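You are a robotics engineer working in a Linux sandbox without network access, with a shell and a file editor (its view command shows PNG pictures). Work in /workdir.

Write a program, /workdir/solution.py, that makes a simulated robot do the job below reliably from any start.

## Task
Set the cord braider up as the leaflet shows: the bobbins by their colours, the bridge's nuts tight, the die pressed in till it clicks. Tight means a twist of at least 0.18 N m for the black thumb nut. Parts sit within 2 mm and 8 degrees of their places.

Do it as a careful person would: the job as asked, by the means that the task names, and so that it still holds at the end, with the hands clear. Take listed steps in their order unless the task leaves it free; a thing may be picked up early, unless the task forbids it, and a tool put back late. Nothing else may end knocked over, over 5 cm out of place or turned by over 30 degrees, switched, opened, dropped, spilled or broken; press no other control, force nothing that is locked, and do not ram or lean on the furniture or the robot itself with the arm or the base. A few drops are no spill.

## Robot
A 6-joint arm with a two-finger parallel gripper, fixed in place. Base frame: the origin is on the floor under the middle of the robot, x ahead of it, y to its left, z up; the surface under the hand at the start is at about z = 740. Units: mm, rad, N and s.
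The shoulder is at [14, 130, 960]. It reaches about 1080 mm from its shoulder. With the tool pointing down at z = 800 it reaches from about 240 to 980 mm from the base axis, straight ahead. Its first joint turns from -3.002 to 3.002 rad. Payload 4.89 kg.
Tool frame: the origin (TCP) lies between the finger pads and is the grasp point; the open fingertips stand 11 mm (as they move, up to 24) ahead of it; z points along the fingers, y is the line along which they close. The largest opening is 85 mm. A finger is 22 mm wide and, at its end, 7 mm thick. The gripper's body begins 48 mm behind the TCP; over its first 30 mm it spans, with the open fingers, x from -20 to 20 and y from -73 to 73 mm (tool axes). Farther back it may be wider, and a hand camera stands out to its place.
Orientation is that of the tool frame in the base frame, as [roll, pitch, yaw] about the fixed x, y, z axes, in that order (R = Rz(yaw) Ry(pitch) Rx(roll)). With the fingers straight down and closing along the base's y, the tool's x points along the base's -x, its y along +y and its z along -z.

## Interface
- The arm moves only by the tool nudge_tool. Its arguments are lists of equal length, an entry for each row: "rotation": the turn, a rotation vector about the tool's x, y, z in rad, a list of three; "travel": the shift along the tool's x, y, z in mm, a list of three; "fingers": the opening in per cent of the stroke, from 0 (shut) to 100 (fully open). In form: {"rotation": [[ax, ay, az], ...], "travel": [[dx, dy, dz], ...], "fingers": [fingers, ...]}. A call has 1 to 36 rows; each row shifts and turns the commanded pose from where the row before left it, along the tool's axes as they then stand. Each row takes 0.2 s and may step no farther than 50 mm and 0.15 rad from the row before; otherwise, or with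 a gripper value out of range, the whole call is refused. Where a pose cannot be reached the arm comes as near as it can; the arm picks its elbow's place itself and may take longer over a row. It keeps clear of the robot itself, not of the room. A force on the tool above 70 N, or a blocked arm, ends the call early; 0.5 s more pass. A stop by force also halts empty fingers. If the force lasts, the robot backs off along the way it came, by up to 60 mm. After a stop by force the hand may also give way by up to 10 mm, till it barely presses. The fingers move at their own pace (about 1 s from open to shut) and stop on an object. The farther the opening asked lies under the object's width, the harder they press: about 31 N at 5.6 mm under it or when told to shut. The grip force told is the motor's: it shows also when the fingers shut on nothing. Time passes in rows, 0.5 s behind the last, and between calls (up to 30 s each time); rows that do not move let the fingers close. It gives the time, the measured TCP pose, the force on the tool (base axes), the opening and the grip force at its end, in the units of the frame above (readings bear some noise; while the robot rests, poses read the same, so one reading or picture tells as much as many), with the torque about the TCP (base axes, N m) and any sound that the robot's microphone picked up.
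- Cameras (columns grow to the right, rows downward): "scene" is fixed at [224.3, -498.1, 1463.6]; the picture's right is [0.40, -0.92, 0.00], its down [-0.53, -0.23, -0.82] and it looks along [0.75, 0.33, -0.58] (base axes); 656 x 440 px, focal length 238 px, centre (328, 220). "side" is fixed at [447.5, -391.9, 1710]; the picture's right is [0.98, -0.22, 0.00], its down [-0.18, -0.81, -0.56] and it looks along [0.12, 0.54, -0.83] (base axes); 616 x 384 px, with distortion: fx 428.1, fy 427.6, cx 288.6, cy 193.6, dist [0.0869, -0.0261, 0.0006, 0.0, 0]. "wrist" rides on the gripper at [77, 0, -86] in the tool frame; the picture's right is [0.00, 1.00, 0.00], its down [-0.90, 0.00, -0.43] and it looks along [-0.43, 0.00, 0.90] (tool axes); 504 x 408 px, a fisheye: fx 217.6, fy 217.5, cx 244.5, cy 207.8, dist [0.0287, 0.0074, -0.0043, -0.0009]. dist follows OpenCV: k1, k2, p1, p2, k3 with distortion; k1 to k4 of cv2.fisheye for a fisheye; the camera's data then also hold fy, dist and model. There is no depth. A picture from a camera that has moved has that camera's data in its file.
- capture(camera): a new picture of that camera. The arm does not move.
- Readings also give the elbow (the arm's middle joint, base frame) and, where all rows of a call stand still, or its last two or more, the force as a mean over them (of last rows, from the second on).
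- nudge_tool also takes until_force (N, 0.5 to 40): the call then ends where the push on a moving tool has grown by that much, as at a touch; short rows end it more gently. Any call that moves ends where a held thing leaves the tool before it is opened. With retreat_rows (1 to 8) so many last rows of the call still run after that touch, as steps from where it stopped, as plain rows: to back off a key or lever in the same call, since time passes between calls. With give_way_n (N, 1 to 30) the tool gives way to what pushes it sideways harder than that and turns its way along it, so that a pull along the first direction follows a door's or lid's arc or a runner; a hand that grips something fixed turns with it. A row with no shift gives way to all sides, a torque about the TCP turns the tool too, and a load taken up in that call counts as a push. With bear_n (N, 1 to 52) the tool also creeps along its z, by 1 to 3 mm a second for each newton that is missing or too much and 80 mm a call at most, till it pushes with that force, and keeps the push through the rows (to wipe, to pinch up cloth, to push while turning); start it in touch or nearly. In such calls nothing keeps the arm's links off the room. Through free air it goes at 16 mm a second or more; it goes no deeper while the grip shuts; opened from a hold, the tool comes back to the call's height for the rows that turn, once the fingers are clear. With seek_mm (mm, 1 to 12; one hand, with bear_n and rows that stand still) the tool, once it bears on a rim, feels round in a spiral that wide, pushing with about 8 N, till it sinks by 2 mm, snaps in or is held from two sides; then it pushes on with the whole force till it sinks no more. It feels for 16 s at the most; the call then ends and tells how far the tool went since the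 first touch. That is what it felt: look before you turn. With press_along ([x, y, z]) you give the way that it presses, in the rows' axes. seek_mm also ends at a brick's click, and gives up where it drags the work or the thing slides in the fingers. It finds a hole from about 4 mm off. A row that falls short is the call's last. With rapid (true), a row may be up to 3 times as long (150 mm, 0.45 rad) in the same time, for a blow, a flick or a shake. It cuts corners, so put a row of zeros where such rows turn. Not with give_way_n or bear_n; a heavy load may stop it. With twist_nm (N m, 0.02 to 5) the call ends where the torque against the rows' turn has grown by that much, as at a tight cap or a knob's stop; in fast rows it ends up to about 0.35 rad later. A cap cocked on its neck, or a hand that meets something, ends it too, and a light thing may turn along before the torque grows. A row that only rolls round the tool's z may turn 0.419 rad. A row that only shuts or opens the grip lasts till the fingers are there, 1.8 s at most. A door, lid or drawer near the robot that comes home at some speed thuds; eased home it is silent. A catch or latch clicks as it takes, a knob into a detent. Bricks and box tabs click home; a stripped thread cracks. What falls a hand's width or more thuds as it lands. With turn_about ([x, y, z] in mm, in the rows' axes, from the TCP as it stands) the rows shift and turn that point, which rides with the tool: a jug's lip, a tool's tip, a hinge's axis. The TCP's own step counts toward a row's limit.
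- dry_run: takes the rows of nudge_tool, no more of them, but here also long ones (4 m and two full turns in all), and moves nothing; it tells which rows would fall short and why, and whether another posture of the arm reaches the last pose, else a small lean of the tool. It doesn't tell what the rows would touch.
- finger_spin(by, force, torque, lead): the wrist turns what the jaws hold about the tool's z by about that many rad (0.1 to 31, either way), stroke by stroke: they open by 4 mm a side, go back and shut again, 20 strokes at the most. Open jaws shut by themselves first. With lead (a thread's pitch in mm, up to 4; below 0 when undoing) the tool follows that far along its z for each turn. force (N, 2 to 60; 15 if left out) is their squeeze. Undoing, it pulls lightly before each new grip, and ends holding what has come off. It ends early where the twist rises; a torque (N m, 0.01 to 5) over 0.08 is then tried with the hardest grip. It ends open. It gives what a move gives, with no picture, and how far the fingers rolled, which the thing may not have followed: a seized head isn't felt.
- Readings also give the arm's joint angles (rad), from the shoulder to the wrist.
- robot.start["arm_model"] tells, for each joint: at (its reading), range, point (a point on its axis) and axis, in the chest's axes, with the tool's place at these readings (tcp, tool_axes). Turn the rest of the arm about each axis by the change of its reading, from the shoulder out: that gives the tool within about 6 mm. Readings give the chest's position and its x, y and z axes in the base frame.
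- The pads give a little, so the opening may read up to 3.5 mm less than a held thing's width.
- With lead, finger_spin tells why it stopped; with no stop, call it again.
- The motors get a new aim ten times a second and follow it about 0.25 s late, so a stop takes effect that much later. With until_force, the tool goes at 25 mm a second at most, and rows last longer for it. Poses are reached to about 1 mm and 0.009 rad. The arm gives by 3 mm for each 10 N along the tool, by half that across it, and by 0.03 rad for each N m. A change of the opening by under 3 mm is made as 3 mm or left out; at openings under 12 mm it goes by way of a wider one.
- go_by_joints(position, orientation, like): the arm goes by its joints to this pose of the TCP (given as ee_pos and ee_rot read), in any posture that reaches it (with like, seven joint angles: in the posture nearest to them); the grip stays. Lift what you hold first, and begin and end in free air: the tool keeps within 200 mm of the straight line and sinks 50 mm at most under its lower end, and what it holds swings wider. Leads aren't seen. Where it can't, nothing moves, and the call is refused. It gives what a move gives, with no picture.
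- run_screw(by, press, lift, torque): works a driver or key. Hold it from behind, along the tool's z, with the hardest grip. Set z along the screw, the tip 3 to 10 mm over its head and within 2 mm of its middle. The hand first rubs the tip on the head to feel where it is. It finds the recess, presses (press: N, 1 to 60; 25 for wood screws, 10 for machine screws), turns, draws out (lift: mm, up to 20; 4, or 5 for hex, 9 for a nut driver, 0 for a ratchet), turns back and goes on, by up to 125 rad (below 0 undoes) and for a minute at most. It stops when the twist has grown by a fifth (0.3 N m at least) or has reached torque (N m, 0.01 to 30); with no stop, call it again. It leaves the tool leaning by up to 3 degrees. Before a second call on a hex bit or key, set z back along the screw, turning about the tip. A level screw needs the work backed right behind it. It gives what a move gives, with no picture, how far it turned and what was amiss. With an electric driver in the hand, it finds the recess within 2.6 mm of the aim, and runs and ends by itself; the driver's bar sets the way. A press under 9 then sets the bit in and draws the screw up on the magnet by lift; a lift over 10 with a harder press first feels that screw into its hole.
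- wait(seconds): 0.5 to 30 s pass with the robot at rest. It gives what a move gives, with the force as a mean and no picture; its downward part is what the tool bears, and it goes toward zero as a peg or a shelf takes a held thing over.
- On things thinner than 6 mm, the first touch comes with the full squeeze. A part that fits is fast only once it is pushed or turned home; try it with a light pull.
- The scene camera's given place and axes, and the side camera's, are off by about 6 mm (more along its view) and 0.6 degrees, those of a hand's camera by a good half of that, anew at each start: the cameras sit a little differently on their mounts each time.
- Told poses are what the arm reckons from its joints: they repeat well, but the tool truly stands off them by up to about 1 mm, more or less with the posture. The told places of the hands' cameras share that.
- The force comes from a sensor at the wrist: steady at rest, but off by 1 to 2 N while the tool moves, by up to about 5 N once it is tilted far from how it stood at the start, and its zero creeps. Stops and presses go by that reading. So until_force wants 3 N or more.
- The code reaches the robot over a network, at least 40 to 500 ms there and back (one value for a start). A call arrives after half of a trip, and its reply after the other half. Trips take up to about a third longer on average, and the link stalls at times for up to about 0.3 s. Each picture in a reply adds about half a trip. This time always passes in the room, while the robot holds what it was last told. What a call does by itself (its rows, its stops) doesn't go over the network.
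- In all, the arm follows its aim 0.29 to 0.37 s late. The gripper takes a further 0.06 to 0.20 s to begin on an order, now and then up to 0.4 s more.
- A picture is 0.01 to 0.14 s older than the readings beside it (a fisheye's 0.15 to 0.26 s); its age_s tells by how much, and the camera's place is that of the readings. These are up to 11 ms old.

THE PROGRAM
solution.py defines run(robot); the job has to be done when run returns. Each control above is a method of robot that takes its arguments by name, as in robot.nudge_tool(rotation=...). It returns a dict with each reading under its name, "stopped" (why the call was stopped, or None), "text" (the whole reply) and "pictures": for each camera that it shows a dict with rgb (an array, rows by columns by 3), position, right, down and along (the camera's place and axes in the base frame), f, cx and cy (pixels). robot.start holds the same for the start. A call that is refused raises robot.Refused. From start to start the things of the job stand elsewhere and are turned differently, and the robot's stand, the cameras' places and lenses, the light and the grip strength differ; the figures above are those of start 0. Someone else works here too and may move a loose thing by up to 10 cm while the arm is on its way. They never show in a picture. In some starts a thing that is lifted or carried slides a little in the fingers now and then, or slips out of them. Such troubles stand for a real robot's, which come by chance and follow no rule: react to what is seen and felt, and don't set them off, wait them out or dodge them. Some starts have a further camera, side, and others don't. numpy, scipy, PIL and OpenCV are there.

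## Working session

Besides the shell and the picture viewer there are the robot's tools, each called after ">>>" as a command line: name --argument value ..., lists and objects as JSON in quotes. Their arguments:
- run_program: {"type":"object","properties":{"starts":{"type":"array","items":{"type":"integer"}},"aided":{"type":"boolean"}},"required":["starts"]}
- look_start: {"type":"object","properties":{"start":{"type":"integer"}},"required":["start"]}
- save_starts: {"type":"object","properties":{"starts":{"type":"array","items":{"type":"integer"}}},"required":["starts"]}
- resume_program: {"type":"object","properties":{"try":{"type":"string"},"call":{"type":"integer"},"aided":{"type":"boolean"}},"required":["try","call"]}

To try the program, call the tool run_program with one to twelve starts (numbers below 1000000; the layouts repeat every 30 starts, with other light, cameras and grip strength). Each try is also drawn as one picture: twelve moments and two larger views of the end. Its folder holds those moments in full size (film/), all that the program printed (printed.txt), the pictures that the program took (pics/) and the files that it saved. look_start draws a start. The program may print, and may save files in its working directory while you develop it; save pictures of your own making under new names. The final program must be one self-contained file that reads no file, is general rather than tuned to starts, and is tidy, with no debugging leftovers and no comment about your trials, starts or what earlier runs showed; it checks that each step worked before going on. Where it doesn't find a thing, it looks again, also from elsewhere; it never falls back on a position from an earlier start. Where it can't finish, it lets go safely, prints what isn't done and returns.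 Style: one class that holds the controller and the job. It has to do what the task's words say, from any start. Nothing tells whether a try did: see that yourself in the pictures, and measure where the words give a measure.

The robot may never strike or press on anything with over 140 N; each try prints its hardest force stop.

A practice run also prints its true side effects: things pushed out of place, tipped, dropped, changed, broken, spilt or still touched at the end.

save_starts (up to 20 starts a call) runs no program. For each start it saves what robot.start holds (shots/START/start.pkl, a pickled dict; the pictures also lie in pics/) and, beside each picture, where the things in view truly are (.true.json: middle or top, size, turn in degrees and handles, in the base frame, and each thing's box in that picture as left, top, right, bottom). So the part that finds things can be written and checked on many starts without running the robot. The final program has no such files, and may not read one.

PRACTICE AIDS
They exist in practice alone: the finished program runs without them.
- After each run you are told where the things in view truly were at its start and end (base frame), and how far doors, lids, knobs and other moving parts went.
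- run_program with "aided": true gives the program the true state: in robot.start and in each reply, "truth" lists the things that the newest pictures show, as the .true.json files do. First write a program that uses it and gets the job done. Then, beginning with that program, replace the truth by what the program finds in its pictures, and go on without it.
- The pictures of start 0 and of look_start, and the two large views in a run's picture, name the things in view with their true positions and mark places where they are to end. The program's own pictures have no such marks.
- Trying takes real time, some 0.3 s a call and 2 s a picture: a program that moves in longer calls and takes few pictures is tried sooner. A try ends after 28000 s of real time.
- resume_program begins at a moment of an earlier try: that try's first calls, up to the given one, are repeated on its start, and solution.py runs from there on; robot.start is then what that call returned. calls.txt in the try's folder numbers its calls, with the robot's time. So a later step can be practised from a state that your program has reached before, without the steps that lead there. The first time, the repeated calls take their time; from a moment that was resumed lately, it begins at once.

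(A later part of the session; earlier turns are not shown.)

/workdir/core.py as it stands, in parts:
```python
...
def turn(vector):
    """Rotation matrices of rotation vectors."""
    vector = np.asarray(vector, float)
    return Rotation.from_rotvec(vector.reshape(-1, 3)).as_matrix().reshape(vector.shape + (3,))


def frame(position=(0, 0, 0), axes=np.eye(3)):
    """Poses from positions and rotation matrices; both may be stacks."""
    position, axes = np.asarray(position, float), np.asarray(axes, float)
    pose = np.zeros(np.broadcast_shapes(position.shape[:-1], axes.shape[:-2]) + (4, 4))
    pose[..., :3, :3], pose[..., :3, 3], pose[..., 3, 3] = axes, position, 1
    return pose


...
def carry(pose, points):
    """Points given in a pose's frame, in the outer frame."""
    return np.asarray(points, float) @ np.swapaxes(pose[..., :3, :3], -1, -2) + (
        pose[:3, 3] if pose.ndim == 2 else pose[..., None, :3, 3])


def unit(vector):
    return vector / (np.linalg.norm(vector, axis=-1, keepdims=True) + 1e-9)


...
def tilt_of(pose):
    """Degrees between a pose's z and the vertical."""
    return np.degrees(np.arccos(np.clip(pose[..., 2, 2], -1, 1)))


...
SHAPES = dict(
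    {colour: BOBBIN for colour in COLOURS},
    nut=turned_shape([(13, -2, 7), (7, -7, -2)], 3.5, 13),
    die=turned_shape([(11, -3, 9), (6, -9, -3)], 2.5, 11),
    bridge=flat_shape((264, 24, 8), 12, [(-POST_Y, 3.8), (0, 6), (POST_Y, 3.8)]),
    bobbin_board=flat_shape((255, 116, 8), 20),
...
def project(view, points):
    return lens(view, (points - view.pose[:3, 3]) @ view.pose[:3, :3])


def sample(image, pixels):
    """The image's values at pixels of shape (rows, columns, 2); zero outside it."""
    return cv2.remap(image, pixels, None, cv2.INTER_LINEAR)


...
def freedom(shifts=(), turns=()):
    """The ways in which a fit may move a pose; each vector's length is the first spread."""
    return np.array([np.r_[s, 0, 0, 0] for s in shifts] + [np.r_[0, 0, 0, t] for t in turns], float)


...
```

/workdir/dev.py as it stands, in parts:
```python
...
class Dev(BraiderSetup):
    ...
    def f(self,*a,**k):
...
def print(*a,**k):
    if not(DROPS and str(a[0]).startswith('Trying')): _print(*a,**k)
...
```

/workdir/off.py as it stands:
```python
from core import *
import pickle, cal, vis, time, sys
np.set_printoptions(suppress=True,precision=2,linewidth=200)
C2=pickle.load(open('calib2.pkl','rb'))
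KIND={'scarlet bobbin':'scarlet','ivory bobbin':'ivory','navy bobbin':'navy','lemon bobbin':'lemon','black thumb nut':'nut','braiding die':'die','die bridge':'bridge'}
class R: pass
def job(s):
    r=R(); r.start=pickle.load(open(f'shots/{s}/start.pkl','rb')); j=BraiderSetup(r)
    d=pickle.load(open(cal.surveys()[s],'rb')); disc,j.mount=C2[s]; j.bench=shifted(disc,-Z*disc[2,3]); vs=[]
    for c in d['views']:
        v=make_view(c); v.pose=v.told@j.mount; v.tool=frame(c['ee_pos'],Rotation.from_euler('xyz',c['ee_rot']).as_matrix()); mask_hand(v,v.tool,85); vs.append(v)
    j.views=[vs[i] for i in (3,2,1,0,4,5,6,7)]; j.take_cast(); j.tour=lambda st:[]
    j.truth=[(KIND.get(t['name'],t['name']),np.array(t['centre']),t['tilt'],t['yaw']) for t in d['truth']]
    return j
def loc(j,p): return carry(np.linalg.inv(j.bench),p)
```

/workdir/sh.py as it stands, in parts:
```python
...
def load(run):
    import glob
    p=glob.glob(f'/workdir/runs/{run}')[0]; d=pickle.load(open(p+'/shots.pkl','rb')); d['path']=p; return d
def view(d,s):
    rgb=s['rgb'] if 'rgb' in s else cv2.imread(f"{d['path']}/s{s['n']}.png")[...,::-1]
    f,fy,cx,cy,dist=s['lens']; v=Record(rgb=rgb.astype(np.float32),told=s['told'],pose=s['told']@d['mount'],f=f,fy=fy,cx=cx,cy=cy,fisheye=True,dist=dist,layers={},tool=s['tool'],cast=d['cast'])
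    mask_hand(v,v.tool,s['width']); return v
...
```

```bash
cd /workdir; cat > t32.py <<'E'
from t11 import *
import core,time
cases=pickle.load(open('v/bridge_cases.pkl','rb'))
def face_marks(side):
    e=SHAPES['bridge'].edges
    xs=np.arange(-126,127,6.); ys=np.arange(-8,9,2.)
    rows=[((x,12*s,0),s*Y) for x in xs for s in(-1,1)]+[((132*s,y,0),s*X) for y in ys for s in(-1,1)]
    for x,r in((-120,RH),(0,RC),(120,RH)):
        for a in np.radians(np.arange(0,360,15)):
            u=np.array([math.cos(a),math.sin(a),0]); rows.append((x*X+r*u,-u))
    rows=np.array(rows,float); return rows[:,0]+4*side*Z,rows[:,1]
RH,RC=float(sys.argv[1]),float(sys.argv[2])
def fit(view,pose,tool):
    side=np.sign(carry(np.linalg.inv(pose),view.pose[:3,3])[2]); pts,out=face_marks(side)
    vis=sample(cv2.erode(view.clear,np.ones((3,3))),project(view,carry(pose,pts))[None])[0]>.99; pts,out=pts[vis],out[vis]
    red=view.rgb[...,0]-view.rgb[...,1]; x,y,z=tool[:3,:3].T
    ways=freedom([1.5*x,3*z,.2*y],[.06*y,.003*z]); random=np.random.default_rng(0); mean,spread=np.zeros(len(ways)),np.eye(len(ways))
    def at(a):
        t=a@ways; return frame(pose[:3,3]+t[:,:3],turn(t[:,3:])@pose[:3,:3])
    for w in (2.5,1.5,.8,.8):
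        im=cv2.GaussianBlur(red,(0,0),w)
        for _ in range(5):
            a=random.multivariate_normal(mean,spread,300); a[0]=mean; P=at(a)
            sc=(sample(im,project(view,carry(P,pts-out*.4*w)))-sample(im,project(view,carry(P,pts+out*.4*w)))).sum(1)
            b=a[np.argsort(-sc)[:30]]; spread=.35*spread+.65*(b-mean).T@(b-mean)/len(b); mean=b.mean(0)
    return at(mean[None])[0],sc.max()/len(pts),mean@ways
last=None; E=[]
for run,d,s,t in cases:
    if t['tilt']==90: continue
    v=view(d,s); g=s['held'][1]
    if last is None or last[0]!=run or s['n']-last[1]>20: g0=g
    last=(run,s['n']); p=s['tool']@g0
    t0=time.time(); f,sc,tw=fit(v,p,s['tool']); e=f[:3,3]-t['centre']; al=unit(s['tool'][:3,0]*(1,1,0)); ti=tilt_of(f); ti=min(ti,180-ti); tt=np.degrees((np.diff(t['foot_top_z'])[0]-8)/264)
    E.append((e@al,e[2],ti-tt))
    print(run,s['n'],'pitch %3.0f'%np.degrees(np.arcsin(g0[2,0])),'err al %5.1f z %5.1f  tilt %4.1f/%4.1f'%(e@al,e[2],ti,tt),' moved al %5.1f z %5.1f y %4.1f'%(tw[:3]@al,tw[2],tw[:3]@s['tool'][:3,1]),'sc %.0f'%sc)
print(np.mean(E,0),np.std(E,0),time.time()-t0)
E
OMP_NUM_THREADS=1 python t32.py 3.8 6
```

```text
020_start0 226 pitch  18 err al  -1.7 z  -0.9  tilt  0.7/ 0.2  moved al  -1.4 z  -0.9 y  0.4 sc 18
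020_start16 255 pitch   8 err al  -0.7 z  -7.4  tilt  4.2/ 0.4  moved al  -2.3 z  -7.4 y  0.3 sc 13
020_start16 258 pitch   8 err al  -0.4 z  -7.9  tilt  3.8/ 0.2  moved al  -2.5 z  -7.7 y  0.5 sc 14
020_start23 194 pitch  18 err al   0.3 z  -1.5  tilt  0.1/ 0.0  moved al  -0.2 z  -1.6 y -1.0 sc 15
020_start28 398 pitch -18 err al   0.4 z  -0.7  tilt  0.5/ 0.2  moved al  -0.7 z  -1.4 y -0.2 sc 13
020_start4 186 pitch  25 err al   0.3 z   2.4  tilt  2.4/ 0.2  moved al   0.6 z   2.4 y -0.5 sc 16
020_start4 189 pitch  25 err al   0.2 z   3.0  tilt  2.9/ 0.4  moved al   0.7 z   3.0 y -0.6 sc 17
020_start4 196 pitch  25 err al   0.4 z   2.3  tilt  2.8/ 0.7  moved al   0.6 z   2.7 y -0.4 sc 16
020_start4 203 pitch  25 err al   0.6 z   4.0  tilt  6.6/ 3.7  moved al   0.9 z   4.2 y -0.7 sc 14
020_start4 206 pitch  25 err al   0.4 z   3.2  tilt  6.8/ 4.6  moved al   0.9 z   3.2 y -0.4 sc 15
022_start12 270 pitch  15 err al   0.2 z  -4.2  tilt  1.8/ 0.2  moved al   0.6 z  -4.0 y  0.6 sc 16
022_start22 209 pitch -10 err al  -2.3 z  -4.4  tilt  3.0/ 0.2  moved al  -0.2 z  -3.7 y -0.6 sc 20
022_start24 184 pitch  15 err al   0.1 z  -3.1  tilt  1.2/ 0.2  moved al   0.9 z  -2.8 y  0.3 sc 16
022_start27 230 pitch  15 err al   0.7 z  -2.0  tilt  1.0/ 0.0  moved al   0.4 z  -2.6 y -0.1 sc 17
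022_start27 237 pitch  15 err al   1.2 z  -1.0  tilt  2.2/ 2.6  moved al   1.1 z  -1.2 y -0.4 sc 16
022_start4 184 pitch  25 err al  -0.5 z   0.5  tilt  0.7/ 0.4  moved al   0.8 z   0.1 y -0.7 sc 16
022_start4 191 pitch  25 err al  -0.1 z   2.2  tilt  2.1/ 0.2  moved al   1.4 z   1.8 y -0.5 sc 17
022_start8 185 pitch   2 err al  -0.7 z  -5.0  tilt  4.0/ 0.2  moved al  -2.3 z  -4.6 y  0.3 sc 16
022_start8 188 pitch   2 err al  -1.4 z  -5.1  tilt  2.2/ 2.0  moved al  -2.3 z  -4.8 y  0.6 sc 17
022_start8 194 pitch   2 err al  -1.2 z  -3.9  tilt  3.7/ 0.0  moved al  -2.0 z  -3.9 y  0.4 sc 16
026_start32 256 pitch -15 err al   0.4 z  -0.8  tilt  0.3/ 0.2  moved al   0.1 z  -4.4 y  1.2 sc 21
026_start32 259 pitch -15 err al  -0.2 z  -2.6  tilt  1.4/ 0.2  moved al  -0.6 z  -7.0 y  1.4 sc 21
026_start35 257 pitch   8 err al  -1.1 z  -4.9  tilt  3.2/ 0.2  moved al  -1.6 z  -5.4 y -0.5 sc 15
026_start39 235 pitch  15 err al   0.2 z  -3.6  tilt  1.7/ 0.2  moved al  -0.7 z  -3.4 y  0.3 sc 16
026_start45 198 pitch  -8 err al  -2.6 z  -4.8  tilt  4.2/ 0.2  moved al  -2.8 z  -5.3 y  0.8 sc 21
026_start46 222 pitch   8 err al  -2.1 z  -7.7  tilt  4.6/ 0.2  moved al  -2.1 z  -8.2 y -0.2 sc 16
026_start49 341 pitch -15 err al   0.6 z   0.2  tilt  0.4/ 0.4  moved al   0.2 z   0.1 y  0.4 sc 20
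026_start53 197 pitch  18 err al  -0.5 z  -0.3  tilt  0.7/ 0.2  moved al  -1.0 z  -0.3 y -0.3 sc 23
026_start58 220 pitch -15 err al  -1.2 z  -2.8  tilt  1.8/ 0.2  moved al  -1.4 z  -2.9 y -0.2 sc 15
028_start31 274 pitch -12 err al   1.2 z  -3.5  tilt  3.3/ 0.9  moved al  -0.3 z  -2.8 y -0.5 sc 18
028_start31 280 pitch -12 err al   1.4 z  -3.9  tilt  2.0/ 0.0  moved al  -0.4 z  -2.8 y -0.3 sc 18
028_start31 286 pitch -12 err al   0.9 z  -3.8  tilt  2.0/ 0.4  moved al  -0.4 z  -3.1 y -0.1 sc 20
028_start36 193 pitch   8 err al  -0.8 z  -6.9  tilt  6.0/ 0.4  moved al  -2.3 z  -7.2 y -0.3 sc 16
028_start37 344 pitch -15 err al  -1.2 z  -2.2  tilt  1.3/ 0.2  moved al  -0.8 z  -1.3 y  0.0 sc 17
028_start41 440 pitch  -8 err al  -1.8 z  -5.5  tilt  4.5/ 0.0  moved al  -3.1 z  -5.5 y -0.3 sc 19
031_start33 90 pitch  -0 err al  -2.3 z  -4.6  tilt  2.6/ 0.9  moved al  -2.7 z  -2.8 y -1.2 sc 23
031_start33 97 pitch  -0 err al  -2.2 z  -3.8  tilt  2.7/ 0.2  moved al  -2.3 z  -1.5 y -1.0 sc 22
031_start33 100 pitch  -0 err al  -2.2 z  -2.3  tilt  1.9/ 4.1  moved al  -2.4 z  -0.8 y -0.9 sc 23
031_start33 107 pitch  -0 err al  -2.2 z  -2.7  tilt  2.9/ 0.9  moved al  -1.7 z  -0.4 y -0.9 sc 22
031_start33 110 pitch  -0 err al  -2.1 z  -2.4  tilt  1.7/ 3.7  moved al  -1.6 z  -0.2 y -0.9 sc 20
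031_start33 117 pitch  -0 err al  -2.4 z  -1.1  tilt  1.5/ 0.4  moved al  -1.7 z   0.8 y -1.4 sc 18
031_start33 120 pitch  -0 err al  -1.7 z   1.1  tilt  3.4/ 3.5  moved al  -1.2 z   2.6 y -1.2 sc 15
032_start30 376 pitch  -8 err al  -0.2 z  -5.8  tilt  3.9/ 0.2  moved al  -1.4 z  -6.3 y -0.7 sc 19
032_start30 379 pitch  -8 err al   0.9 z  -6.1  tilt  2.4/ 1.3  moved al  -1.0 z  -5.7 y -0.8 sc 20
032_start48 424 pitch  12 err al  -1.3 z  -3.5  tilt  2.1/ 0.2  moved al  -2.1 z  -3.4 y  1.6 sc 21
033_start47 115 pitch  -0 err al  -0.7 z  -5.0  tilt  3.5/ 0.0  moved al  -0.9 z  -5.1 y  0.2 sc 15
033_start47 118 pitch  -0 err al  -1.4 z  -6.3  tilt  2.4/ 2.2  moved al  -1.5 z  -5.7 y  0.2 sc 15
040_start47 30 pitch  -0 err al  -1.5 z  -5.4  tilt  3.9/ 0.4  moved al  -1.4 z  -5.9 y  1.1 sc 23
040_start47 37 pitch  -0 err al  -1.5 z  -4.0  tilt  2.8/ 0.0  moved al  -0.7 z  -4.2 y  1.0 sc 23
040_start47 40 pitch  -0 err al  -1.4 z  -5.2  tilt  8.2/ 4.3  moved al  -0.5 z  -5.3 y  1.2 sc 26
040_start47 43 pitch  -0 err al  -1.3 z  -3.3  tilt  2.5/ 5.4  moved al  -1.0 z  -4.0 y  1.1 sc 24
040_start47 49 pitch  -0 err al  -1.0 z  -3.2  tilt  2.4/ 0.2  moved al  -0.6 z  -3.3 y  0.9 sc 24
040_start47 52 pitch  -0 err al  -1.5 z  -2.5  tilt  6.1/ 8.0  moved al  -1.2 z  -2.9 y  0.7 sc 21
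040_start47 59 pitch  -0 err al  -2.6 z  -4.7  tilt  3.4/ 0.4  moved al  -2.2 z  -4.8 y  0.6 sc 24
040_start47 62 pitch  -0 err al  -3.5 z  -4.0  tilt  5.3/ 8.2  moved al  -3.1 z  -4.5 y  0.7 sc 18
040_start47 69 pitch  -0 err al  -4.3 z  -3.6  tilt  3.5/ 0.0  moved al  -4.1 z  -4.4 y  0.4 sc 16
040_start47 72 pitch  -0 err al  -5.1 z  -3.0  tilt  7.9/ 5.6  moved al  -4.6 z  -3.6 y  0.9 sc 11
040_start47 79 pitch  -0 err al  -6.0 z  -4.0  tilt  1.5/ 0.4  moved al  -5.3 z  -4.9 y  0.1 sc 10
040_start47 82 pitch  -0 err al  -6.8 z  -3.4  tilt  3.5/ 1.1  moved al  -5.6 z  -4.8 y  0.7 sc 10
040_start47 88 pitch  -0 err al  -5.0 z  -3.7  tilt 10.2/ 0.4  moved al  -4.0 z  -4.7 y -0.4 sc 9
040_start47 122 pitch  -0 err al  -1.6 z  -5.4  tilt  3.6/ 0.7  moved al  -2.4 z  -5.2 y  1.2 sc 24
040_start47 125 pitch  -0 err al  -1.2 z  -3.3  tilt  1.0/ 4.6  moved al  -2.5 z  -3.4 y  0.8 sc 26
040_start47 128 pitch  -0 err al  -1.3 z  -3.6  tilt  1.5/ 4.8  moved al  -2.5 z  -3.5 y  1.0 sc 26
040_start47 135 pitch  -0 err al  -1.2 z  -3.5  tilt  2.7/ 0.4  moved al  -2.0 z  -3.2 y  0.9 sc 25
040_start47 138 pitch  -0 err al  -0.6 z  -1.6  tilt  4.5/ 6.3  moved al  -1.7 z  -1.8 y  1.0 sc 24
040_start47 144 pitch  -0 err al  -3.1 z  -3.0  tilt  2.4/ 0.2  moved al  -3.4 z  -3.1 y  1.0 sc 24
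040_start47 150 pitch  -0 err al  -2.3 z  -3.6  tilt  2.6/ 0.2  moved al  -2.7 z  -2.8 y  0.7 sc 25
040_start47 153 pitch  -0 err al  -2.2 z  -3.0  tilt  6.8/ 9.3  moved al  -2.9 z  -2.7 y  0.6 sc 19
040_start47 160 pitch  -0 err al  -3.9 z  -3.8  tilt  2.8/ 0.2  moved al  -4.5 z  -2.9 y  0.5 sc 16
040_start47 163 pitch  -0 err al  -4.2 z  -2.8  tilt 10.9/ 7.6  moved al  -5.0 z  -2.0 y  1.0 sc 11
040_start47 169 pitch  -0 err al  -4.9 z  -2.7  tilt  7.9/ 0.2  moved al  -5.4 z  -2.8 y  0.4 sc 11
040_start47 174 pitch  -0 err al  -5.0 z  -4.4  tilt  9.9/ 0.2  moved al  -5.0 z  -4.3 y -1.1 sc 9
040_start47 208 pitch  -0 err al  -1.2 z  -4.6  tilt  4.0/ 0.4  moved al  -1.0 z  -5.0 y  1.0 sc 25
040_start47 211 pitch  -0 err al  -1.1 z  -5.0  tilt  8.2/ 4.6  moved al  -0.6 z  -5.1 y  1.2 sc 26
[-1.4  -3.05  1.87] [1.74 2.49 2.48] 0.04061388969421387
```

```bash
cd /workdir && ls && wc -l a_head.py b_job.py dev.py && cat mk.sh && cat a_head.py
```

```text
L.sh
__pycache__
a_head.py
b_job.py
ba0.py
c0.py
cal.py
calib.pkl
calib2.pkl
col.py
core.py
dev.py
exp.py
fj.py
fl.py
lg.sh
lib.py
main.py
mk.sh
o1.txt
o2.txt
off.py
p0.npy
pics
res.py
runs
sh.py
shots
show.py
show2.py
solution.py
start0
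t0.py
t1.py
t10.py
t11.py
t12.py
t13.py
t14.py
t15.py
t16.py
t17.py
t18.py
t19.py
t2.py
t20.py
t21.py
t22.py
t23.py
t24.py
t25.py
t26.py
t27.py
t28.py
t29.py
t3.py
t30.py
t31.py
t32.py
t4.py
t5.py
t6.py
t7.py
t8.py
t9.py
tl.py
v
vis.py
   787 a_head.py
  1003 b_job.py
   107 dev.py
  1897 total
#!/bin/bash
cd /workdir; cat a_head.py b_job.py > core.py
if [ "$1" = final ]; then cp core.py solution.py; else cat core.py dev.py > solution.py; fi
python -m py_compile solution.py
"""Sets the cord braider up as its leaflet shows: bobbins, bridge, thumb nuts, die.

Lengths are in mm and poses are 4 x 4 matrices in the robot's base frame. The bench frame has its
origin on the floor under the braider's middle, x toward the leaflet and y to the left.
"""
import contextlib
import functools
import itertools
import math
from types import SimpleNamespace as Record

import cv2
import numpy as np
from scipy.optimize import least_squares
from scipy.spatial.transform import Rotation

X, Y, Z = np.eye(3)
DOWN = np.diag([-1.0, 1.0, -1.0])

# The braider and its bench.
TABLE, BASE_TOP, DISC, CARRIER_TOP, SPINDLE_TOP = 740.0, 776.0, 780.0, 792.0, 852.0
SHOULDER, BRIDGE_TOP, STUD_TOP, POST_Y, SPINDLE_RING = 890.0, 898.0, 912.0, 120.0, 74.0
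WALL_Y, NEIGHBOUR_Y, FRONT_X, BRIDGE_REST = 374.0, -350.0, -430.0, 762.0
LEAFLET_LEAN = math.radians(62)
COLOURS = ('scarlet', 'ivory', 'navy', 'lemon')
RESTING_TILTS = dict({colour: (0, 90) for colour in COLOURS}, nut=(0, 40, 90), die=(0, 50, 90))

# Hue as (log red/green, log green/blue) against the grey table, and how far it may stray.
HUES = dict(scarlet=(1.35, -.05, .55, .25), ivory=(.055, .095, .06, .06), navy=(-.08, -.48, .2, .25),
            lemon=(.14, 1.3, .2, .55), bridge=(1.05, .48, .35, .25), wood=(.18, .32, .1, .13),
            green=(-.22, .06, .12, .1), nut=(0, 0, .12, .14), die=(.03, .04, .06, .08),
            paper=(.04, .07, .06, .07))


# ---------------------------------------------------------------- geometry

def turn(vector):
    """Rotation matrices of rotation vectors."""
    vector = np.asarray(vector, float)
    return Rotation.from_rotvec(vector.reshape(-1, 3)).as_matrix().reshape(vector.shape + (3,))


def frame(position=(0, 0, 0), axes=np.eye(3)):
    """Poses from positions and rotation matrices; both may be stacks."""
    position, axes = np.asarray(position, float), np.asarray(axes, float)
    pose = np.zeros(np.broadcast_shapes(position.shape[:-1], axes.shape[:-2]) + (4, 4))
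    pose[..., :3, :3], pose[..., :3, 3], pose[..., 3, 3] = axes, position, 1
    return pose


def shifted(pose, by):
    return frame(pose[..., :3, 3] + by, pose[..., :3, :3])


def carry(pose, points):
    """Points given in a pose's frame, in the outer frame."""
    return np.asarray(points, float) @ np.swapaxes(pose[..., :3, :3], -1, -2) + (
        pose[:3, 3] if pose.ndim == 2 else pose[..., None, :3, 3])


def unit(vector):
    return vector / (np.linalg.norm(vector, axis=-1, keepdims=True) + 1e-9)


def lean_of(axis):
    """The rotation vector that leans the vertical over to the given axis."""
    return unit(np.cross(Z, axis) + 1e-7 * X) * np.arccos(np.clip(axis[..., 2:], -1, 1))


def tilt_of(pose):
    """Degrees between a pose's z and the vertical."""
    return np.degrees(np.arccos(np.clip(pose[..., 2, 2], -1, 1)))


def lattice(*ranges):
    """All combinations of the given values, one in each row."""
    return np.stack(np.meshgrid(*ranges, indexing='ij'), -1).reshape(-1, len(ranges)).astype(float)


def apart(a, b):
    return float(np.linalg.norm(a[:3, 3] - b[:3, 3]))


# ---------------------------------------------------------------- shapes
# An edge sample holds: point, tangent times length, the normals of its two faces, outward direction.

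def circle(radius, z, face, count, hole=False, x=0.0):
    angle = np.arange(count) * 2 * math.pi / count
    radial = np.c_[np.cos(angle), np.sin(angle), 0 * angle]
    flat = np.tile(face * Z, (count, 1))
    step = np.cross(Z, radial) * 2 * math.pi * radius / count
    sides = (flat, -radial) if hole else (radial, radial + flat)
    return np.stack([radial * radius + [x, 0, z], step, flat, *sides], 1)


def box_edges(size, spacing):
    half, rows = np.array(size) / 2, []
    for along, a, b in ((X, Y, Z), (Y, Z, X), (Z, X, Y)):
        length = 2 * half @ along
        count = math.ceil(length / spacing) + 2 if length > 10 else 0
        for i, j, k in itertools.product(range(count), (-1, 1), (-1, 1)):
            point = along * length * ((i + .5) / count - .5) + (j * a + k * b) * half
            rows.append([point, along * length / count, j * a, k * b, j * a + k * b])
    return np.array(rows)


def turned_shape(steps, bore, rim):
    """A turned part of cylinders (radius, low end, high end), the one it is held by first."""
    low, high = min(s[1] for s in steps), max(s[2] for s in steps)
    edges = [circle(rim, high, 1, 24), circle(rim, steps[0][1], -1, 24),
             circle(bore, high, 1, 10, True), circle(bore, low, -1, 10, True)]
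    edges += [circle(r, a, -1, 14) for r, a, _ in steps[1:]]
    walls = [(r, a + (b - a) * (i + .5) / n, (b - a) / n, side) for r, a, b in steps
             for n in [2 + int((b - a) / 8)] for i in range(n) for side in (-1, 1)]
    return Record(edges=np.concatenate(edges), walls=np.array(walls), steps=steps, radius=rim,
                  bore=bore, low=low, high=high)


def flat_shape(size, spacing, holes=()):
    edges = [box_edges(size, spacing)]
    edges += [circle(r, face * size[2] / 2, face, 12, True, x) for x, r in holes for face in (1, -1)]
    return Record(edges=np.concatenate(edges), walls=None, size=size, low=-size[2] / 2, high=size[2] / 2)


BOBBIN = turned_shape([(14, -28, 28)], 4.5, 15)
SHAPES = dict(
    {colour: BOBBIN for colour in COLOURS},
    nut=turned_shape([(13, -2, 7), (7, -7, -2)], 3.5, 13),
    die=turned_shape([(11, -3, 9), (6, -9, -3)], 2.5, 11),
    bridge=flat_shape((264, 24, 8), 12, [(-POST_Y, 3.8), (0, 6), (POST_Y, 3.8)]),
    bobbin_board=flat_shape((255, 116, 8), 20),
    bridge_board=flat_shape((280, 100, 8), 20),
    leaflet=flat_shape((300, 420, .5), 20),
    plan=flat_shape((69, 84, .1), 8, [(0, 32)]))
PAINT = dict(bobbin_board='wood', bridge_board='wood', leaflet='paper', plan='green')


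def reach_down(kind, poses):
    """How far a part's lowest point lies under its middle."""
    shape, up = SHAPES[kind], poses[..., 2, 2]
    if shape.walls is None:
        return abs(poses[..., 2, :3]) @ shape.size / 2
    side = np.sqrt(np.maximum(1 - up ** 2, 0))
    steps = [(shape.radius, *shape.steps[0][1:])] + shape.steps[1:]
    return np.max([r * side - z * up for r, *ends in steps for z in ends], 0)


def fingertip(opening):
    """How far the fingertips stand ahead of the TCP."""
    return 24 - 13.5 * (max(opening - 15, 0) / 70) ** 2


def hand_boxes(opening):
    """The gripper as boxes (lowest corner, highest corner) in the tool frame."""
    tip, pad = fingertip(opening), opening / 2
    links = 66 + 8 * (opening / 85) ** 3
    half = np.array([[(-11, pad, tip - 38), (11, pad + 7, tip)],
                     [(-11, pad + 7, tip - 38), (11, pad + 13, tip - 6)],
                     [(-14, pad, tip - 60), (14, pad + 31, tip - 38)],
                     [(-20, 0, -105), (20, links, tip - 58)]])
    return np.concatenate([half, np.sort(half * [1, -1, 1], 1)])


# ---------------------------------------------------------------- pictures

def lens(view, rays):
    """Pixels of rays given in the camera's axes."""
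    x, y, z = np.moveaxis(rays, -1, 0)
    r = np.sqrt(x * x + y * y) + 1e-6
    k = view.dist
    if view.fisheye:
        t = np.arctan2(r, z)
        t2 = np.minimum(t * t, 2.5)
        gain = t * (1 + t2 * (k[0] + t2 * (k[1] + t2 * (k[2] + t2 * k[3])))) / r
    else:
        z = np.maximum(z, .2 * r)
        t2 = np.minimum((r / z) ** 2, 1.2)
        gain = (1 + t2 * (k[0] + t2 * k[1])) / z
    return np.stack([view.cx + view.f * gain * x, view.cy + view.fy * gain * y], -1).astype(np.float32)


def project(view, points):
    return lens(view, (points - view.pose[:3, 3]) @ view.pose[:3, :3])


def sample(image, pixels):
    """The image's values at pixels of shape (rows, columns, 2); zero outside it."""
    return cv2.remap(image, pixels, None, cv2.INTER_LINEAR)


def make_view(picture):
    pose = frame(picture['position'], np.c_[picture['right'], picture['down'], picture['along']])
    rgb = np.asarray(picture['rgb'], np.float32)
    return Record(rgb=rgb, told=pose, pose=pose, f=picture['f'], fy=picture.get('fy', picture['f']),
                  cx=picture['cx'], cy=picture['cy'], fisheye=picture.get('model') == 'fisheye',
                  dist=[float(k) for k in picture.get('dist', [0] * 4)],
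                  clear=np.ones(rgb.shape[:2], np.float32), layers={})


def mask_hand(view, tool, opening):
    """Marks what lies outside the fisheye's circle or behind the gripper."""
    lit = cv2.morphologyEx((view.rgb.max(2) > 12).astype(np.uint8), cv2.MORPH_OPEN, np.ones((3, 3)))
    clear = np.zeros_like(lit)
    cv2.fillConvexPoly(clear, cv2.convexHull(cv2.findNonZero(lit)), 1)
    clear = cv2.erode(clear, np.ones((13, 13)), borderValue=0)
    for low, high in hand_boxes(opening):
        corners = lattice(*np.linspace(low - .7, high + .7, 4).T)
        outline = cv2.convexHull(project(view, carry(tool, corners)).round().astype(np.int32))
        cv2.fillConvexPoly(clear, outline, 0)
    view.clear = clear.astype(np.float32)


def shaded(view, spheres, point=None):
    """A view without what the spheres (x, y, z, r) cover; with a point, only those in front of it count."""
    eye, clear = view.pose[:3, 3], view.clear.copy()
    ranges = np.linalg.norm(spheres[:, :3] - eye, axis=1)
    front = ranges < (np.inf if point is None else np.linalg.norm(point - eye))
    for pixel, radius in zip(project(view, spheres[front, :3]), spheres[front, 3] * view.f / ranges[front]):
        cv2.circle(clear, (int(pixel[0] * 4), int(pixel[1] * 4)), int(radius * 4.4 + 4), 0, -1, shift=2)
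    balance(view)
    return Record(**dict(vars(view), clear=clear))


def balance(view):
    """The picture in units of the table's grey, and its brightness against the surroundings."""
    if 'grey' not in view.layers:
        logs = np.log(view.rgb[(view.clear > 0) & (view.rgb.min(2) > 45)][::7] + 4)
        hues = logs - logs.mean(1, keepdims=True)
        cast = np.median(hues, 0) if getattr(view, 'cast', None) is None else view.cast
        for width in (.08, .04, .03):
            plain = np.abs(hues - cast).max(1) < width
            cast = np.median(hues[plain], 0) if plain.any() else cast
        level = np.median(logs[plain].mean(1)) if plain.any() else logs.mean()
        grey = ((view.rgb + 4) / np.exp(cast + level)).astype(np.float32)
        light = np.where(view.clear > 0, grey[..., :2].mean(2), 1)
        around = cv2.medianBlur(np.clip(light[::2, ::2] * 100, 1, 255).astype(np.uint8), 41)
        view.layers['grey'] = grey
        view.layers['light'] = np.log(light * 100 / cv2.resize(around, light.shape[::-1]))
    return view.layers['grey'], view.layers['light']


def likeness(view, paint):
    """For each pixel, from 0 to 1, how much it looks like the given paint."""
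    if view.layers.get('paint') != paint:
        grey, light = balance(view)
        logs = np.log(cv2.GaussianBlur(grey, (0, 0), .8))
        rg, gb, rg_width, gb_width = HUES[paint]
        off = (((logs[..., 0] - logs[..., 1] - rg) / rg_width) ** 2
               + ((logs[..., 1] - logs[..., 2] - gb) / gb_width) ** 2)
        like = 1 / (1 + off ** 2)
        if paint == 'nut':
            like *= np.clip((-light - .2) / .3, 0, 1)
        if paint == 'die':
            like *= np.clip((light + .02) / .2, 0, 1)
        view.layers.update(paint=paint, like=like.astype(np.float32))
    return view.layers['like']


def blurred(view, paint, pixels):
    """The balanced picture and its likeness to a paint, smoothed for edges so many pixels wide."""
    if view.layers.get('blur') != (paint, pixels):
        stack = np.dstack([balance(view)[0], likeness(view, paint)])
        view.layers.update(blur=(paint, pixels), stack=cv2.GaussianBlur(stack, (0, 0), .55 * pixels))
    return view.layers['stack']


def outline(shape, eye):
    """Edge points seen from eyes (in the shape's frame): sight lines, normals, lengths, silhouette flags."""
    edges = np.broadcast_to(shape.edges, (len(eye),) + shape.edges.shape)
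    if shape.walls is not None:
        radius, z, length, side = shape.walls.T
        spread = np.arccos(np.minimum(radius / (np.hypot(eye[:, :1], eye[:, 1:2]) + 1e-6), 1))
        angle = np.arctan2(eye[:, 1:2], eye[:, :1]) + side * spread
        radial = np.stack([np.cos(angle), np.sin(angle), 0 * angle], -1)
        toward = np.broadcast_to(eye[:, None], radial.shape)
        walls = [radial * radius[:, None] + np.outer(z, Z), 0 * radial + np.outer(length, Z),
                 toward, -toward, radial]
        edges = np.concatenate([edges, np.stack(walls, 2)], 1)
    point, step, face_a, face_b, outward = np.moveaxis(edges.astype(np.float32), 2, 0)
    sight = unit(point - eye[:, None].astype(np.float32))
    a, b = np.einsum('nki,nki->nk', sight, face_a) < 0, np.einsum('nki,nki->nk', sight, face_b) < 0
    seen = a | b
    if shape.walls is not None:
        under = shape.steps[0][1] - point[..., 2]
        hit = point[..., :2] + sight[..., :2] * (under / np.minimum(sight[..., 2], -1e-3))[..., None]
        seen &= ~((under > .1) & (np.hypot(hit[..., 0], hit[..., 1]) < shape.radius))
    normal = np.cross(step, sight)
    length = np.linalg.norm(normal, axis=-1)
    normal *= (np.sign(np.einsum('nki,nki->nk', normal, outward)) / (length + 1e-6))[..., None]
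    hole = np.einsum('nki,nki->nk', face_a, face_b) > .9
    return sight, normal, length * seen, (a != b) | hole


def evidence(view, kind, poses, width):
    """For each pose, the outline's length in view and how much of it the picture bears out."""
    axes = poses[:, :3, :3]
    eye = np.einsum('nji,nj->ni', axes, view.pose[:3, 3] - poses[:, :3, 3])
    sight, normal, length, silhouette = outline(SHAPES[kind], eye)
    pixels = max(1, round(width * view.f / np.linalg.norm(eye[0])))
    stack = blurred(view, PAINT.get(kind, kind), pixels)
    to_camera = (np.swapaxes(axes, 1, 2) @ view.pose[:3, :3]).astype(np.float32)
    sight, normal = sight @ to_camera, normal @ to_camera * (pixels / view.f)
    inner, outer = lens(view, sight - normal), lens(view, sight + normal)
    length = length * sample(view.clear, inner) * sample(view.clear, outer)
    inner, outer = sample(stack, inner), sample(stack, outer)
    contrast = np.linalg.norm(inner[..., :3] - outer[..., :3], axis=-1)
< truncated lines 385-588 >
...range(0, 360, 2.0))
    crests = angles[abs(np.cos(4 * angles)) > .8]

    def points(ahead):
        a, c = angles + ahead, crests + ahead
        radius = np.r_[105 + 0 * a, SPINDLE_RING + 20 * np.cos(4 * c), SPINDLE_RING - 20 * np.cos(4 * c)]
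        return radius[:, None] * np.c_[np.cos(np.r_[a, c, c]), np.sin(np.r_[a, c, c]), 0 * radius]

    here = points(0)
    return here, unit(points(1e-3) - here), unit(here), np.arange(len(here)) >= len(angles)


def pad_marks():
    """Three edges of each rubber pad of the open gripper, in the tool frame."""
    lines = [((-11, 42.8, -22), (-11, 42.8, 5), Y), ((-8, 42.8, 10.6), (8, 42.8, 10.6), -Z),
             ((11, 44.35, -22), (11, 44.35, 6), -Y)]
    rows = np.array([[point * side, unit(np.subtract(b, a)) * side, darker * side]
                     for a, b, darker in lines for side in ([1, 1, 1], [1, -1, 1])
                     for point in np.linspace(a, b, 10)])
    return rows[:, 0], rows[:, 1], rows[:, 2], np.zeros(len(rows), bool)


def lock_disc(view, disc, reach, degrees):
    """Score and pose of the disc's pattern near a guessed pose."""
    pitch = 1.5
    outer, inner = int((115 + reach) / pitch), int(112 / pitch)
    cells = np.arange(-outer, outer + 1) * pitch
    pixels = project(view, carry(disc, lattice(cells, cells, [0]))).reshape(len(cells), -1, 2)
    image = cv2.remap(np.log(view.rgb.mean(2) + 10), pixels, None, cv2.INTER_LINEAR,
                      borderMode=cv2.BORDER_REPLICATE)
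    image = np.clip(cv2.GaussianBlur(image, (0, 0), 3) - image, -.15, .3)
    cells = np.arange(-inner, inner + 1) * pitch
    radius, angle = np.hypot(cells[:, None], cells), np.arctan2(cells, cells[:, None])
    best = (-1.0, disc)
    for yaw in np.radians(np.arange(-degrees, degrees + .1, 2)):
        track = abs(abs(radius - SPINDLE_RING) - 20 * abs(np.cos(4 * (angle - yaw)))) < 2
        pattern = cv2.GaussianBlur((.6 * track + .3 * (radius > 105)).astype(np.float32), (0, 0), .8)
        scores = cv2.matchTemplate(image, pattern - cv2.GaussianBlur(pattern, (0, 0), 3), cv2.TM_CCOEFF_NORMED)
        cell = np.unravel_index(scores.argmax(), scores.shape)
        if scores[cell] > best[0]:
            best = float(scores[cell]), disc @ frame(np.r_[np.array(cell) - outer + inner, 0] * pitch, turn(Z * yaw))
    return best


def calibrate(views, disc):
    """Fits the disc's pose and the wrist camera's true seat; also gives the misfit in pixels."""
    marks, pads = disc_marks(), pad_marks()
    locks = [(view, *lock_disc(view, disc, 18, 2)) for view in views]
    locks = [lock for lock in locks if lock[1] > .55 * max(lock[1] for lock in locks)]
    used = [view for view, _, _ in locks]
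    traces = [trace(view, view.rgb[..., 0], marks, pose, 2.5) for view, _, pose in locks]
    hand = np.median([view.rgb[..., 1] for view in views], 0).astype(np.float32)
    pad_traces = []

    def unpack(x):
        mount = frame(x[4:7], turn(x[7:] / 200))
        for view in views:
            view.pose = view.told @ mount
        return disc @ frame(x[:3], turn(Z * x[3] / 100)), mount

    def misfit(x):
        pose = unpack(x)[0]
        sets = [(v, pose, t) for v, t in zip(used, traces)] + [(views[0], views[0].tool, t) for t in pad_traces]
        errors = [((project(view, carry(p, points)) - places) * normals).sum(1)
                  for view, p, (points, places, normals) in sets]
        return np.concatenate(errors + [x[4:] * .05, [pose[2, 3] - DISC]])

    def slopes(x):
        return np.stack([misfit(x + .1 * e) - misfit(x - .1 * e) for e in np.eye(10)], 1) / .2

    x = np.zeros(10)
    for reach in (2.5, 1.5, 1.25, 1.25):
        fit = least_squares(misfit, x, slopes, loss='soft_l1', f_scale=.25)
        x = fit.x
        pose, mount = unpack(x)
        traces = [trace(view, view.rgb[..., 0], marks, pose, reach) for view in used]
        pad_traces = [trace(views[0], hand, pads, views[0].tool, 2 * reach)] * 3
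    return pose, mount, float(np.median(abs(fit.fun))) if len(used) >= 4 else math.inf


# ---------------------------------------------------------------- arm and obstacles

def block(pose, low, high, is_round=False):
    low, high = np.array(low, float), np.array(high, float)
    return Record(pose=pose @ frame((low + high) / 2), half=(high - low) / 2, is_round=is_round)


def rod(pose, radius, low, high, x=0.0, y=0.0):
    return block(pose, (x - radius, y - radius, low), (x + radius, y + radius, high), True)


def solids_of(kind, pose):
    shape = SHAPES[kind]
    if shape.walls is None:
        return [block(pose, -np.array(shape.size) / 2, np.array(shape.size) / 2)]
    return [rod(pose, shape.radius, shape.low, shape.high)]


def solids_of_parts(parts):
    return [solid for part in parts for solid in solids_of(part.kind, part.pose)]


def other_than(parts, *some):
    return [part for part in parts if not any(part is one for one in some)]


def gaps(centres, radii, solids, horizon=25.0):
    """For spheres of shape (poses, count), each pose's least gap to the solids, up to a horizon."""
    least = np.full(len(centres), horizon)
    low, high = centres.min(0) - radii[:, None], centres.max(0) + radii[:, None]
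    for solid in solids:
        middle, extent = solid.pose[:3, 3], abs(solid.pose[:3, :3]) @ solid.half + horizon
        near = ((low < middle + extent) & (high > middle - extent)).all(1)
        if near.any():
            x, y, z = np.moveaxis(abs((centres[:, near] - middle) @ solid.pose[:3, :3]), -1, 0)
            if solid.is_round:
                out = np.stack([np.hypot(x, y) - solid.half[0], z - solid.half[2]])
            else:
                out = np.stack([x, y, z]) - solid.half[:, None, None]
            gap = np.sqrt((np.maximum(out, 0) ** 2).sum(0)) + np.minimum(out.max(0), 0) - radii[near]
            least = np.minimum(least, gap.min(1))
    return least


def distances(points, solids):
    """How far each point is from the nearest solid, up to 80 mm."""
    return gaps(points[:, None], np.zeros(1), solids, 80.0) if len(points) else np.zeros(0)


def box_spheres(low, high, radius, margin):
    """Spheres (x, y, z, r) that fill a box, with its corners."""
    low, high = np.array(low, float), np.array(high, float)
    radius = min(radius, (high - low).min() / 2)
    counts = np.ceil((high - low - 2 * radius) / (1.6 * radius)).astype(int) + 1
    inner = lattice(*(np.linspace(a + radius, b - radius, n) for a, b, n in zip(low, high, counts)))
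    corners = lattice(*zip(low, high))
    return np.r_[np.c_[inner, np.full(len(inner), radius + margin)], np.c_[corners, np.full(8, margin)]]


def spheres_of(solids):
    """Spheres (x, y, z, r) that fill the solids."""
    sets = [(solid.pose, box_spheres(-solid.half, solid.half, 15, 0)[:-8]) for solid in solids]
    return np.concatenate([np.c_[carry(pose, spheres[:, :3]), spheres[:, 3]] for pose, spheres in sets])


@functools.lru_cache
def hand_spheres(opening):
    """The gripper and its camera as spheres in the tool frame, each with its safety margin."""
    tip, pad = fingertip(opening), opening / 2
    inner, outer = np.array([0, pad + 7.7, tip - 44.5]), np.array([0, pad + 25.7, tip - 51])
    swing = math.asin(37 / 57.5) - math.asin((pad - 5.5) / 57.5) - .12
    pivot = np.array([0, 30.6, -84])
    knuckle = pivot + 31.7 * np.array([0, math.cos(swing), math.sin(swing)])
    links = [((0, 13.2, -78), inner, 20), (inner, outer, 14), (outer, knuckle, 14), (knuckle, pivot, 14)]
    half = np.concatenate(
        [box_spheres(*box, 3.5, .5) for box in hand_boxes(opening)[:2]]
        + [np.c_[np.linspace(a, b, 7) + x * X, np.full(7, 9.0)] for a, b, width in links
           for x in np.linspace(6 - width, width - 6, width // 5)])
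    return np.concatenate([half, half * (1, -1, 1, 1), box_spheres((-20, -30, -85), (20, 30, -50), 14, 1),
                           box_spheres((-58, -18, -124), (-30, 18, -87), 14, 3),
                           box_spheres((30, -15, -120), (96, 15, -84), 15, 3),
                           [(0, 0, z, 45) for z in (-115, -135, -160, -185, -210, -235)], [(0, 0, -268, 50)]])


@functools.lru_cache
def arm_spheres():
    """Wrist and forearm as spheres: how far each lies along the four ways of a posture, and its radius."""
    rows = [(134, k, 0, 0, 45) for k in (-112, -80, -50, -20, 12)] + [(k, 0, 0, 0, 45) for k in (100, 75)]
    rows += [(134 + 20 * math.cos(a), 35, 20 * math.sin(a), 0, 25) for a in np.radians(np.arange(0, 360, 45))]
    return np.array(rows + [(7.5, 0, 0, k, 63) for k in range(-8, 390, 25)])


def posture(tools, shoulder):
    """For tool poses: base and roll joint angles, spare reach, the forearm's end and the ways from it."""
    ahead = tools[:, :3, 2]
    wrist = tools[:, :3, 3] - 242 * ahead - shoulder
    swing = np.arctan2(wrist[:, 1], wrist[:, 0]) - np.arcsin(134 / np.maximum(np.hypot(*wrist.T[:2]), 135))
    side = np.c_[-np.sin(swing), np.cos(swing), 0 * swing]
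    offset = unit(np.cross(side, ahead))
    roll = np.arctan2((np.cross(offset, tools[:, :3, 0]) * ahead).sum(1), (offset * tools[:, :3, 0]).sum(1))
    end = wrist + 100 * offset - 134 * side
    span = np.linalg.norm(end, axis=1, keepdims=True)
    along = (425 ** 2 - 392 ** 2 + span ** 2) / (2 * span)
    elbow = unit(end) * along + np.cross(unit(end), side) * np.sqrt(np.maximum(425 ** 2 - along ** 2, 0))
    spare = np.minimum(814 - span[:, 0], (end * np.cross(side, Z)).sum(1) - 170)
    ways = np.stack([side, offset, np.cross(side, offset), unit(elbow - end)], 1)
    return Record(swing=swing, roll=roll, spare=spare, end=end + shoulder, ways=ways)


def between(start, goal, shoulder, via=()):
    """Tool poses, a row apart, from one pose by some points to another, rolling as the wrist allows."""
    ends = np.array([start, goal])
    leans = lean_of(-ends[:, :3, 2])
    level = turn(-leans) @ ends[:, :3, :3] @ DOWN
    yaws, arm = np.arctan2(level[:, 1, 0], level[:, 0, 0]), posture(ends, shoulder)
    wanted = (arm.swing[1] - arm.swing[0]) - (arm.roll[1] - arm.roll[0])
    yaw = wanted + (yaws[1] - yaws[0] - wanted + math.pi) % (2 * math.pi) - math.pi
    lean = leans[1] - leans[0]
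    points = np.array([start[:3, 3], *via, goal[:3, 3]])
    lengths = np.r_[0, np.cumsum(np.linalg.norm(np.diff(points, axis=0), axis=1) + 1e-6)]
    count = math.ceil(max(lengths[-1] / 40, (np.linalg.norm(lean) + abs(yaw)) / .14))
    share = np.arange(1, count + 1)[:, None] / count
    return frame(np.hstack([np.interp(share * lengths[-1], lengths, column) for column in points.T]),
                 turn(leans[0] + share * lean) @ turn(Z * (yaws[0] + share * yaw)) @ DOWN)


def backed(tools, distance):
    return shifted(tools, -distance * tools[..., :3, 2])


def kinship(tools, other):
    """For each tool pose, from 0 to 1, how nearly it grasps as another does."""
    off = ((tools - other)[:, :3] ** 2).sum(1)
    return np.exp(-off[:, 3] / 15 ** 2 - off[:, 2] / .2 ** 2 - (1 - (tools[:, :3, 1] @ other[:3, 1]) ** 2) / .3 ** 2)


# Each family of grips holds: tool poses in the part's frame, their costs, the tilt in degrees at
# which each sets the part down, whether it can seat the part, and the width between the fingers.

def side_grips(kind, step):
    """Grips across a turned part's axis: at a height on it, with the fingertips a depth beyond and set aside.

    Shallow grips only fetch a far bobbin; grips with the pads' corners only turn an upturned part over.
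    """
    shape, bobbin = SHAPES[kind], kind in COLOURS
    middle = sum(shape.steps[0][1:]) / 2
    if bobbin:
        holds = [(14, 12, 0, 0), (14, 5, 0, 1), (0, 12, 0, 1.5), (0, 5, 0, 2.5), (22, 6, 0, 3), (8, 2, 0, 5),
                 (20, 0, 0, 8), (14, -7, 0, 10)]
    else:
        holds = [(middle, 6, 0, 0)] * (kind == 'nut') + [(middle, 4, 0, 1), (middle, 2.5, 0, 2), (middle, 1, 0, 4)]
        holds += [(middle - 1, depth, aside, 9 - depth) for depth in (3.5, 2) for aside in (-7, 7)]
    spins, pitches, which = lattice(np.arange(0, 360, 2 * step), np.arange(-180, 180, step), range(len(holds))).T
    heights, depths, asides, costs = np.array(holds)[which.astype(int)].T
    axes = turn(np.outer(np.radians(spins), Z)) @ turn(np.outer(np.radians(pitches), Y)) @ DOWN
    ends = np.where(bobbin & (abs(pitches) > 90), -1, 1)
    grips = (frame(np.outer(ends * heights, Z), axes)
             @ frame(np.c_[asides, 0 * asides, depths - fingertip(2 * shape.radius)]))
    pitches, tilts = np.where(ends < 0, 180 - abs(pitches), abs(pitches)), np.full(len(grips), 180.0)
    for tilt in RESTING_TILTS[kind][::-1]:
        lean, rest = np.radians(abs(pitches - tilt)), frame(axes=turn(Y * math.radians(tilt)))
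        corner = reach_down(kind, rest) + heights * rest[2, 2] - depths * np.cos(lean) - 11 * np.sin(lean)
        tilts[(lean < math.radians(66 if bobbin else 53)) & (corner > 1.2)] = tilt
    tilts[(asides != 0) & (pitches < 148)] = 90
    costs = costs + np.where(tilts > 0, 10 + tilts / 5, 0) + (pitches / 35) ** 2
    costs[(depths <= 0) & ((pitches < 20) | (pitches > 45)) | (asides != 0) & (pitches < 115)] = math.inf
    return Record(grips=grips, costs=costs, tilts=np.minimum(tilts, 90), width=2 * shape.radius,
                  seats=(tilts == 0) & (depths > 0 if bobbin else pitches < 1))


def end_grips():
    """Grips on a lying bobbin's two ends."""
    width = BOBBIN.high - BOBBIN.low
    spins, rolls, depths = lattice((0, math.pi), np.radians(np.arange(-180, 180, 5)), (9, 5, 1, -3)).T
    axes = turn(np.outer(rolls, Z)) @ turn(X * math.pi / 2) @ turn(np.outer(spins, Z))
    return Record(grips=frame((depths - fingertip(width))[:, None] * axes[:, :, 2], axes), costs=(9 - depths) / 3,
                  tilts=np.full(len(axes), 90), width=width, seats=np.zeros(len(axes), bool))


def bridge_grips(purpose):
    """Grips on the bridge: to 'seat' it, to 'turn' it over, or to 'raise' one that stands on edge.

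    The best seating grip is at the middle and leans so that the camera sees one end. A turning grip
    leans far out over an end. A bridge on edge is taken by its faces and set down aslant, to fall flat.
    """
    width, rolls, depths = 24, (0, 180), (7.5, 6, 4.5, 3, 2, 0)
    pitches, asides = np.arange(-45, 46, 2.5), np.arange(-96, 97, 12)
    if purpose == 'raise':
        width, rolls, depths = 8, (90, -90), (2, -1, -4, -6)
    if purpose == 'turn':
        pitches, asides = (65, 60, 55), (96, 84)
    rolls, spins, pitches, depths, asides = lattice(*map(np.radians, (rolls, (0, 180), pitches)), depths, asides).T
    along = turn(np.outer(rolls, X)) @ turn(np.outer(spins, Z))
    axes = along @ turn(np.outer(pitches, Y)) @ DOWN
    grips = frame(asides[:, None] * along[:, :, 0] + (depths - fingertip(width))[:, None] * axes[:, :, 2], axes)
    costs = 5 * abs(pitches - .3) + (depths.max() - depths) / 1.5 + abs(asides) / 8 + 4 * (asides != 0)
    return Record(grips=grips, width=width, costs=costs, tilts=np.full(len(axes), 48 * (purpose == 'raise')),
                  seats=(asides == 0) & (purpose == 'seat'))
```

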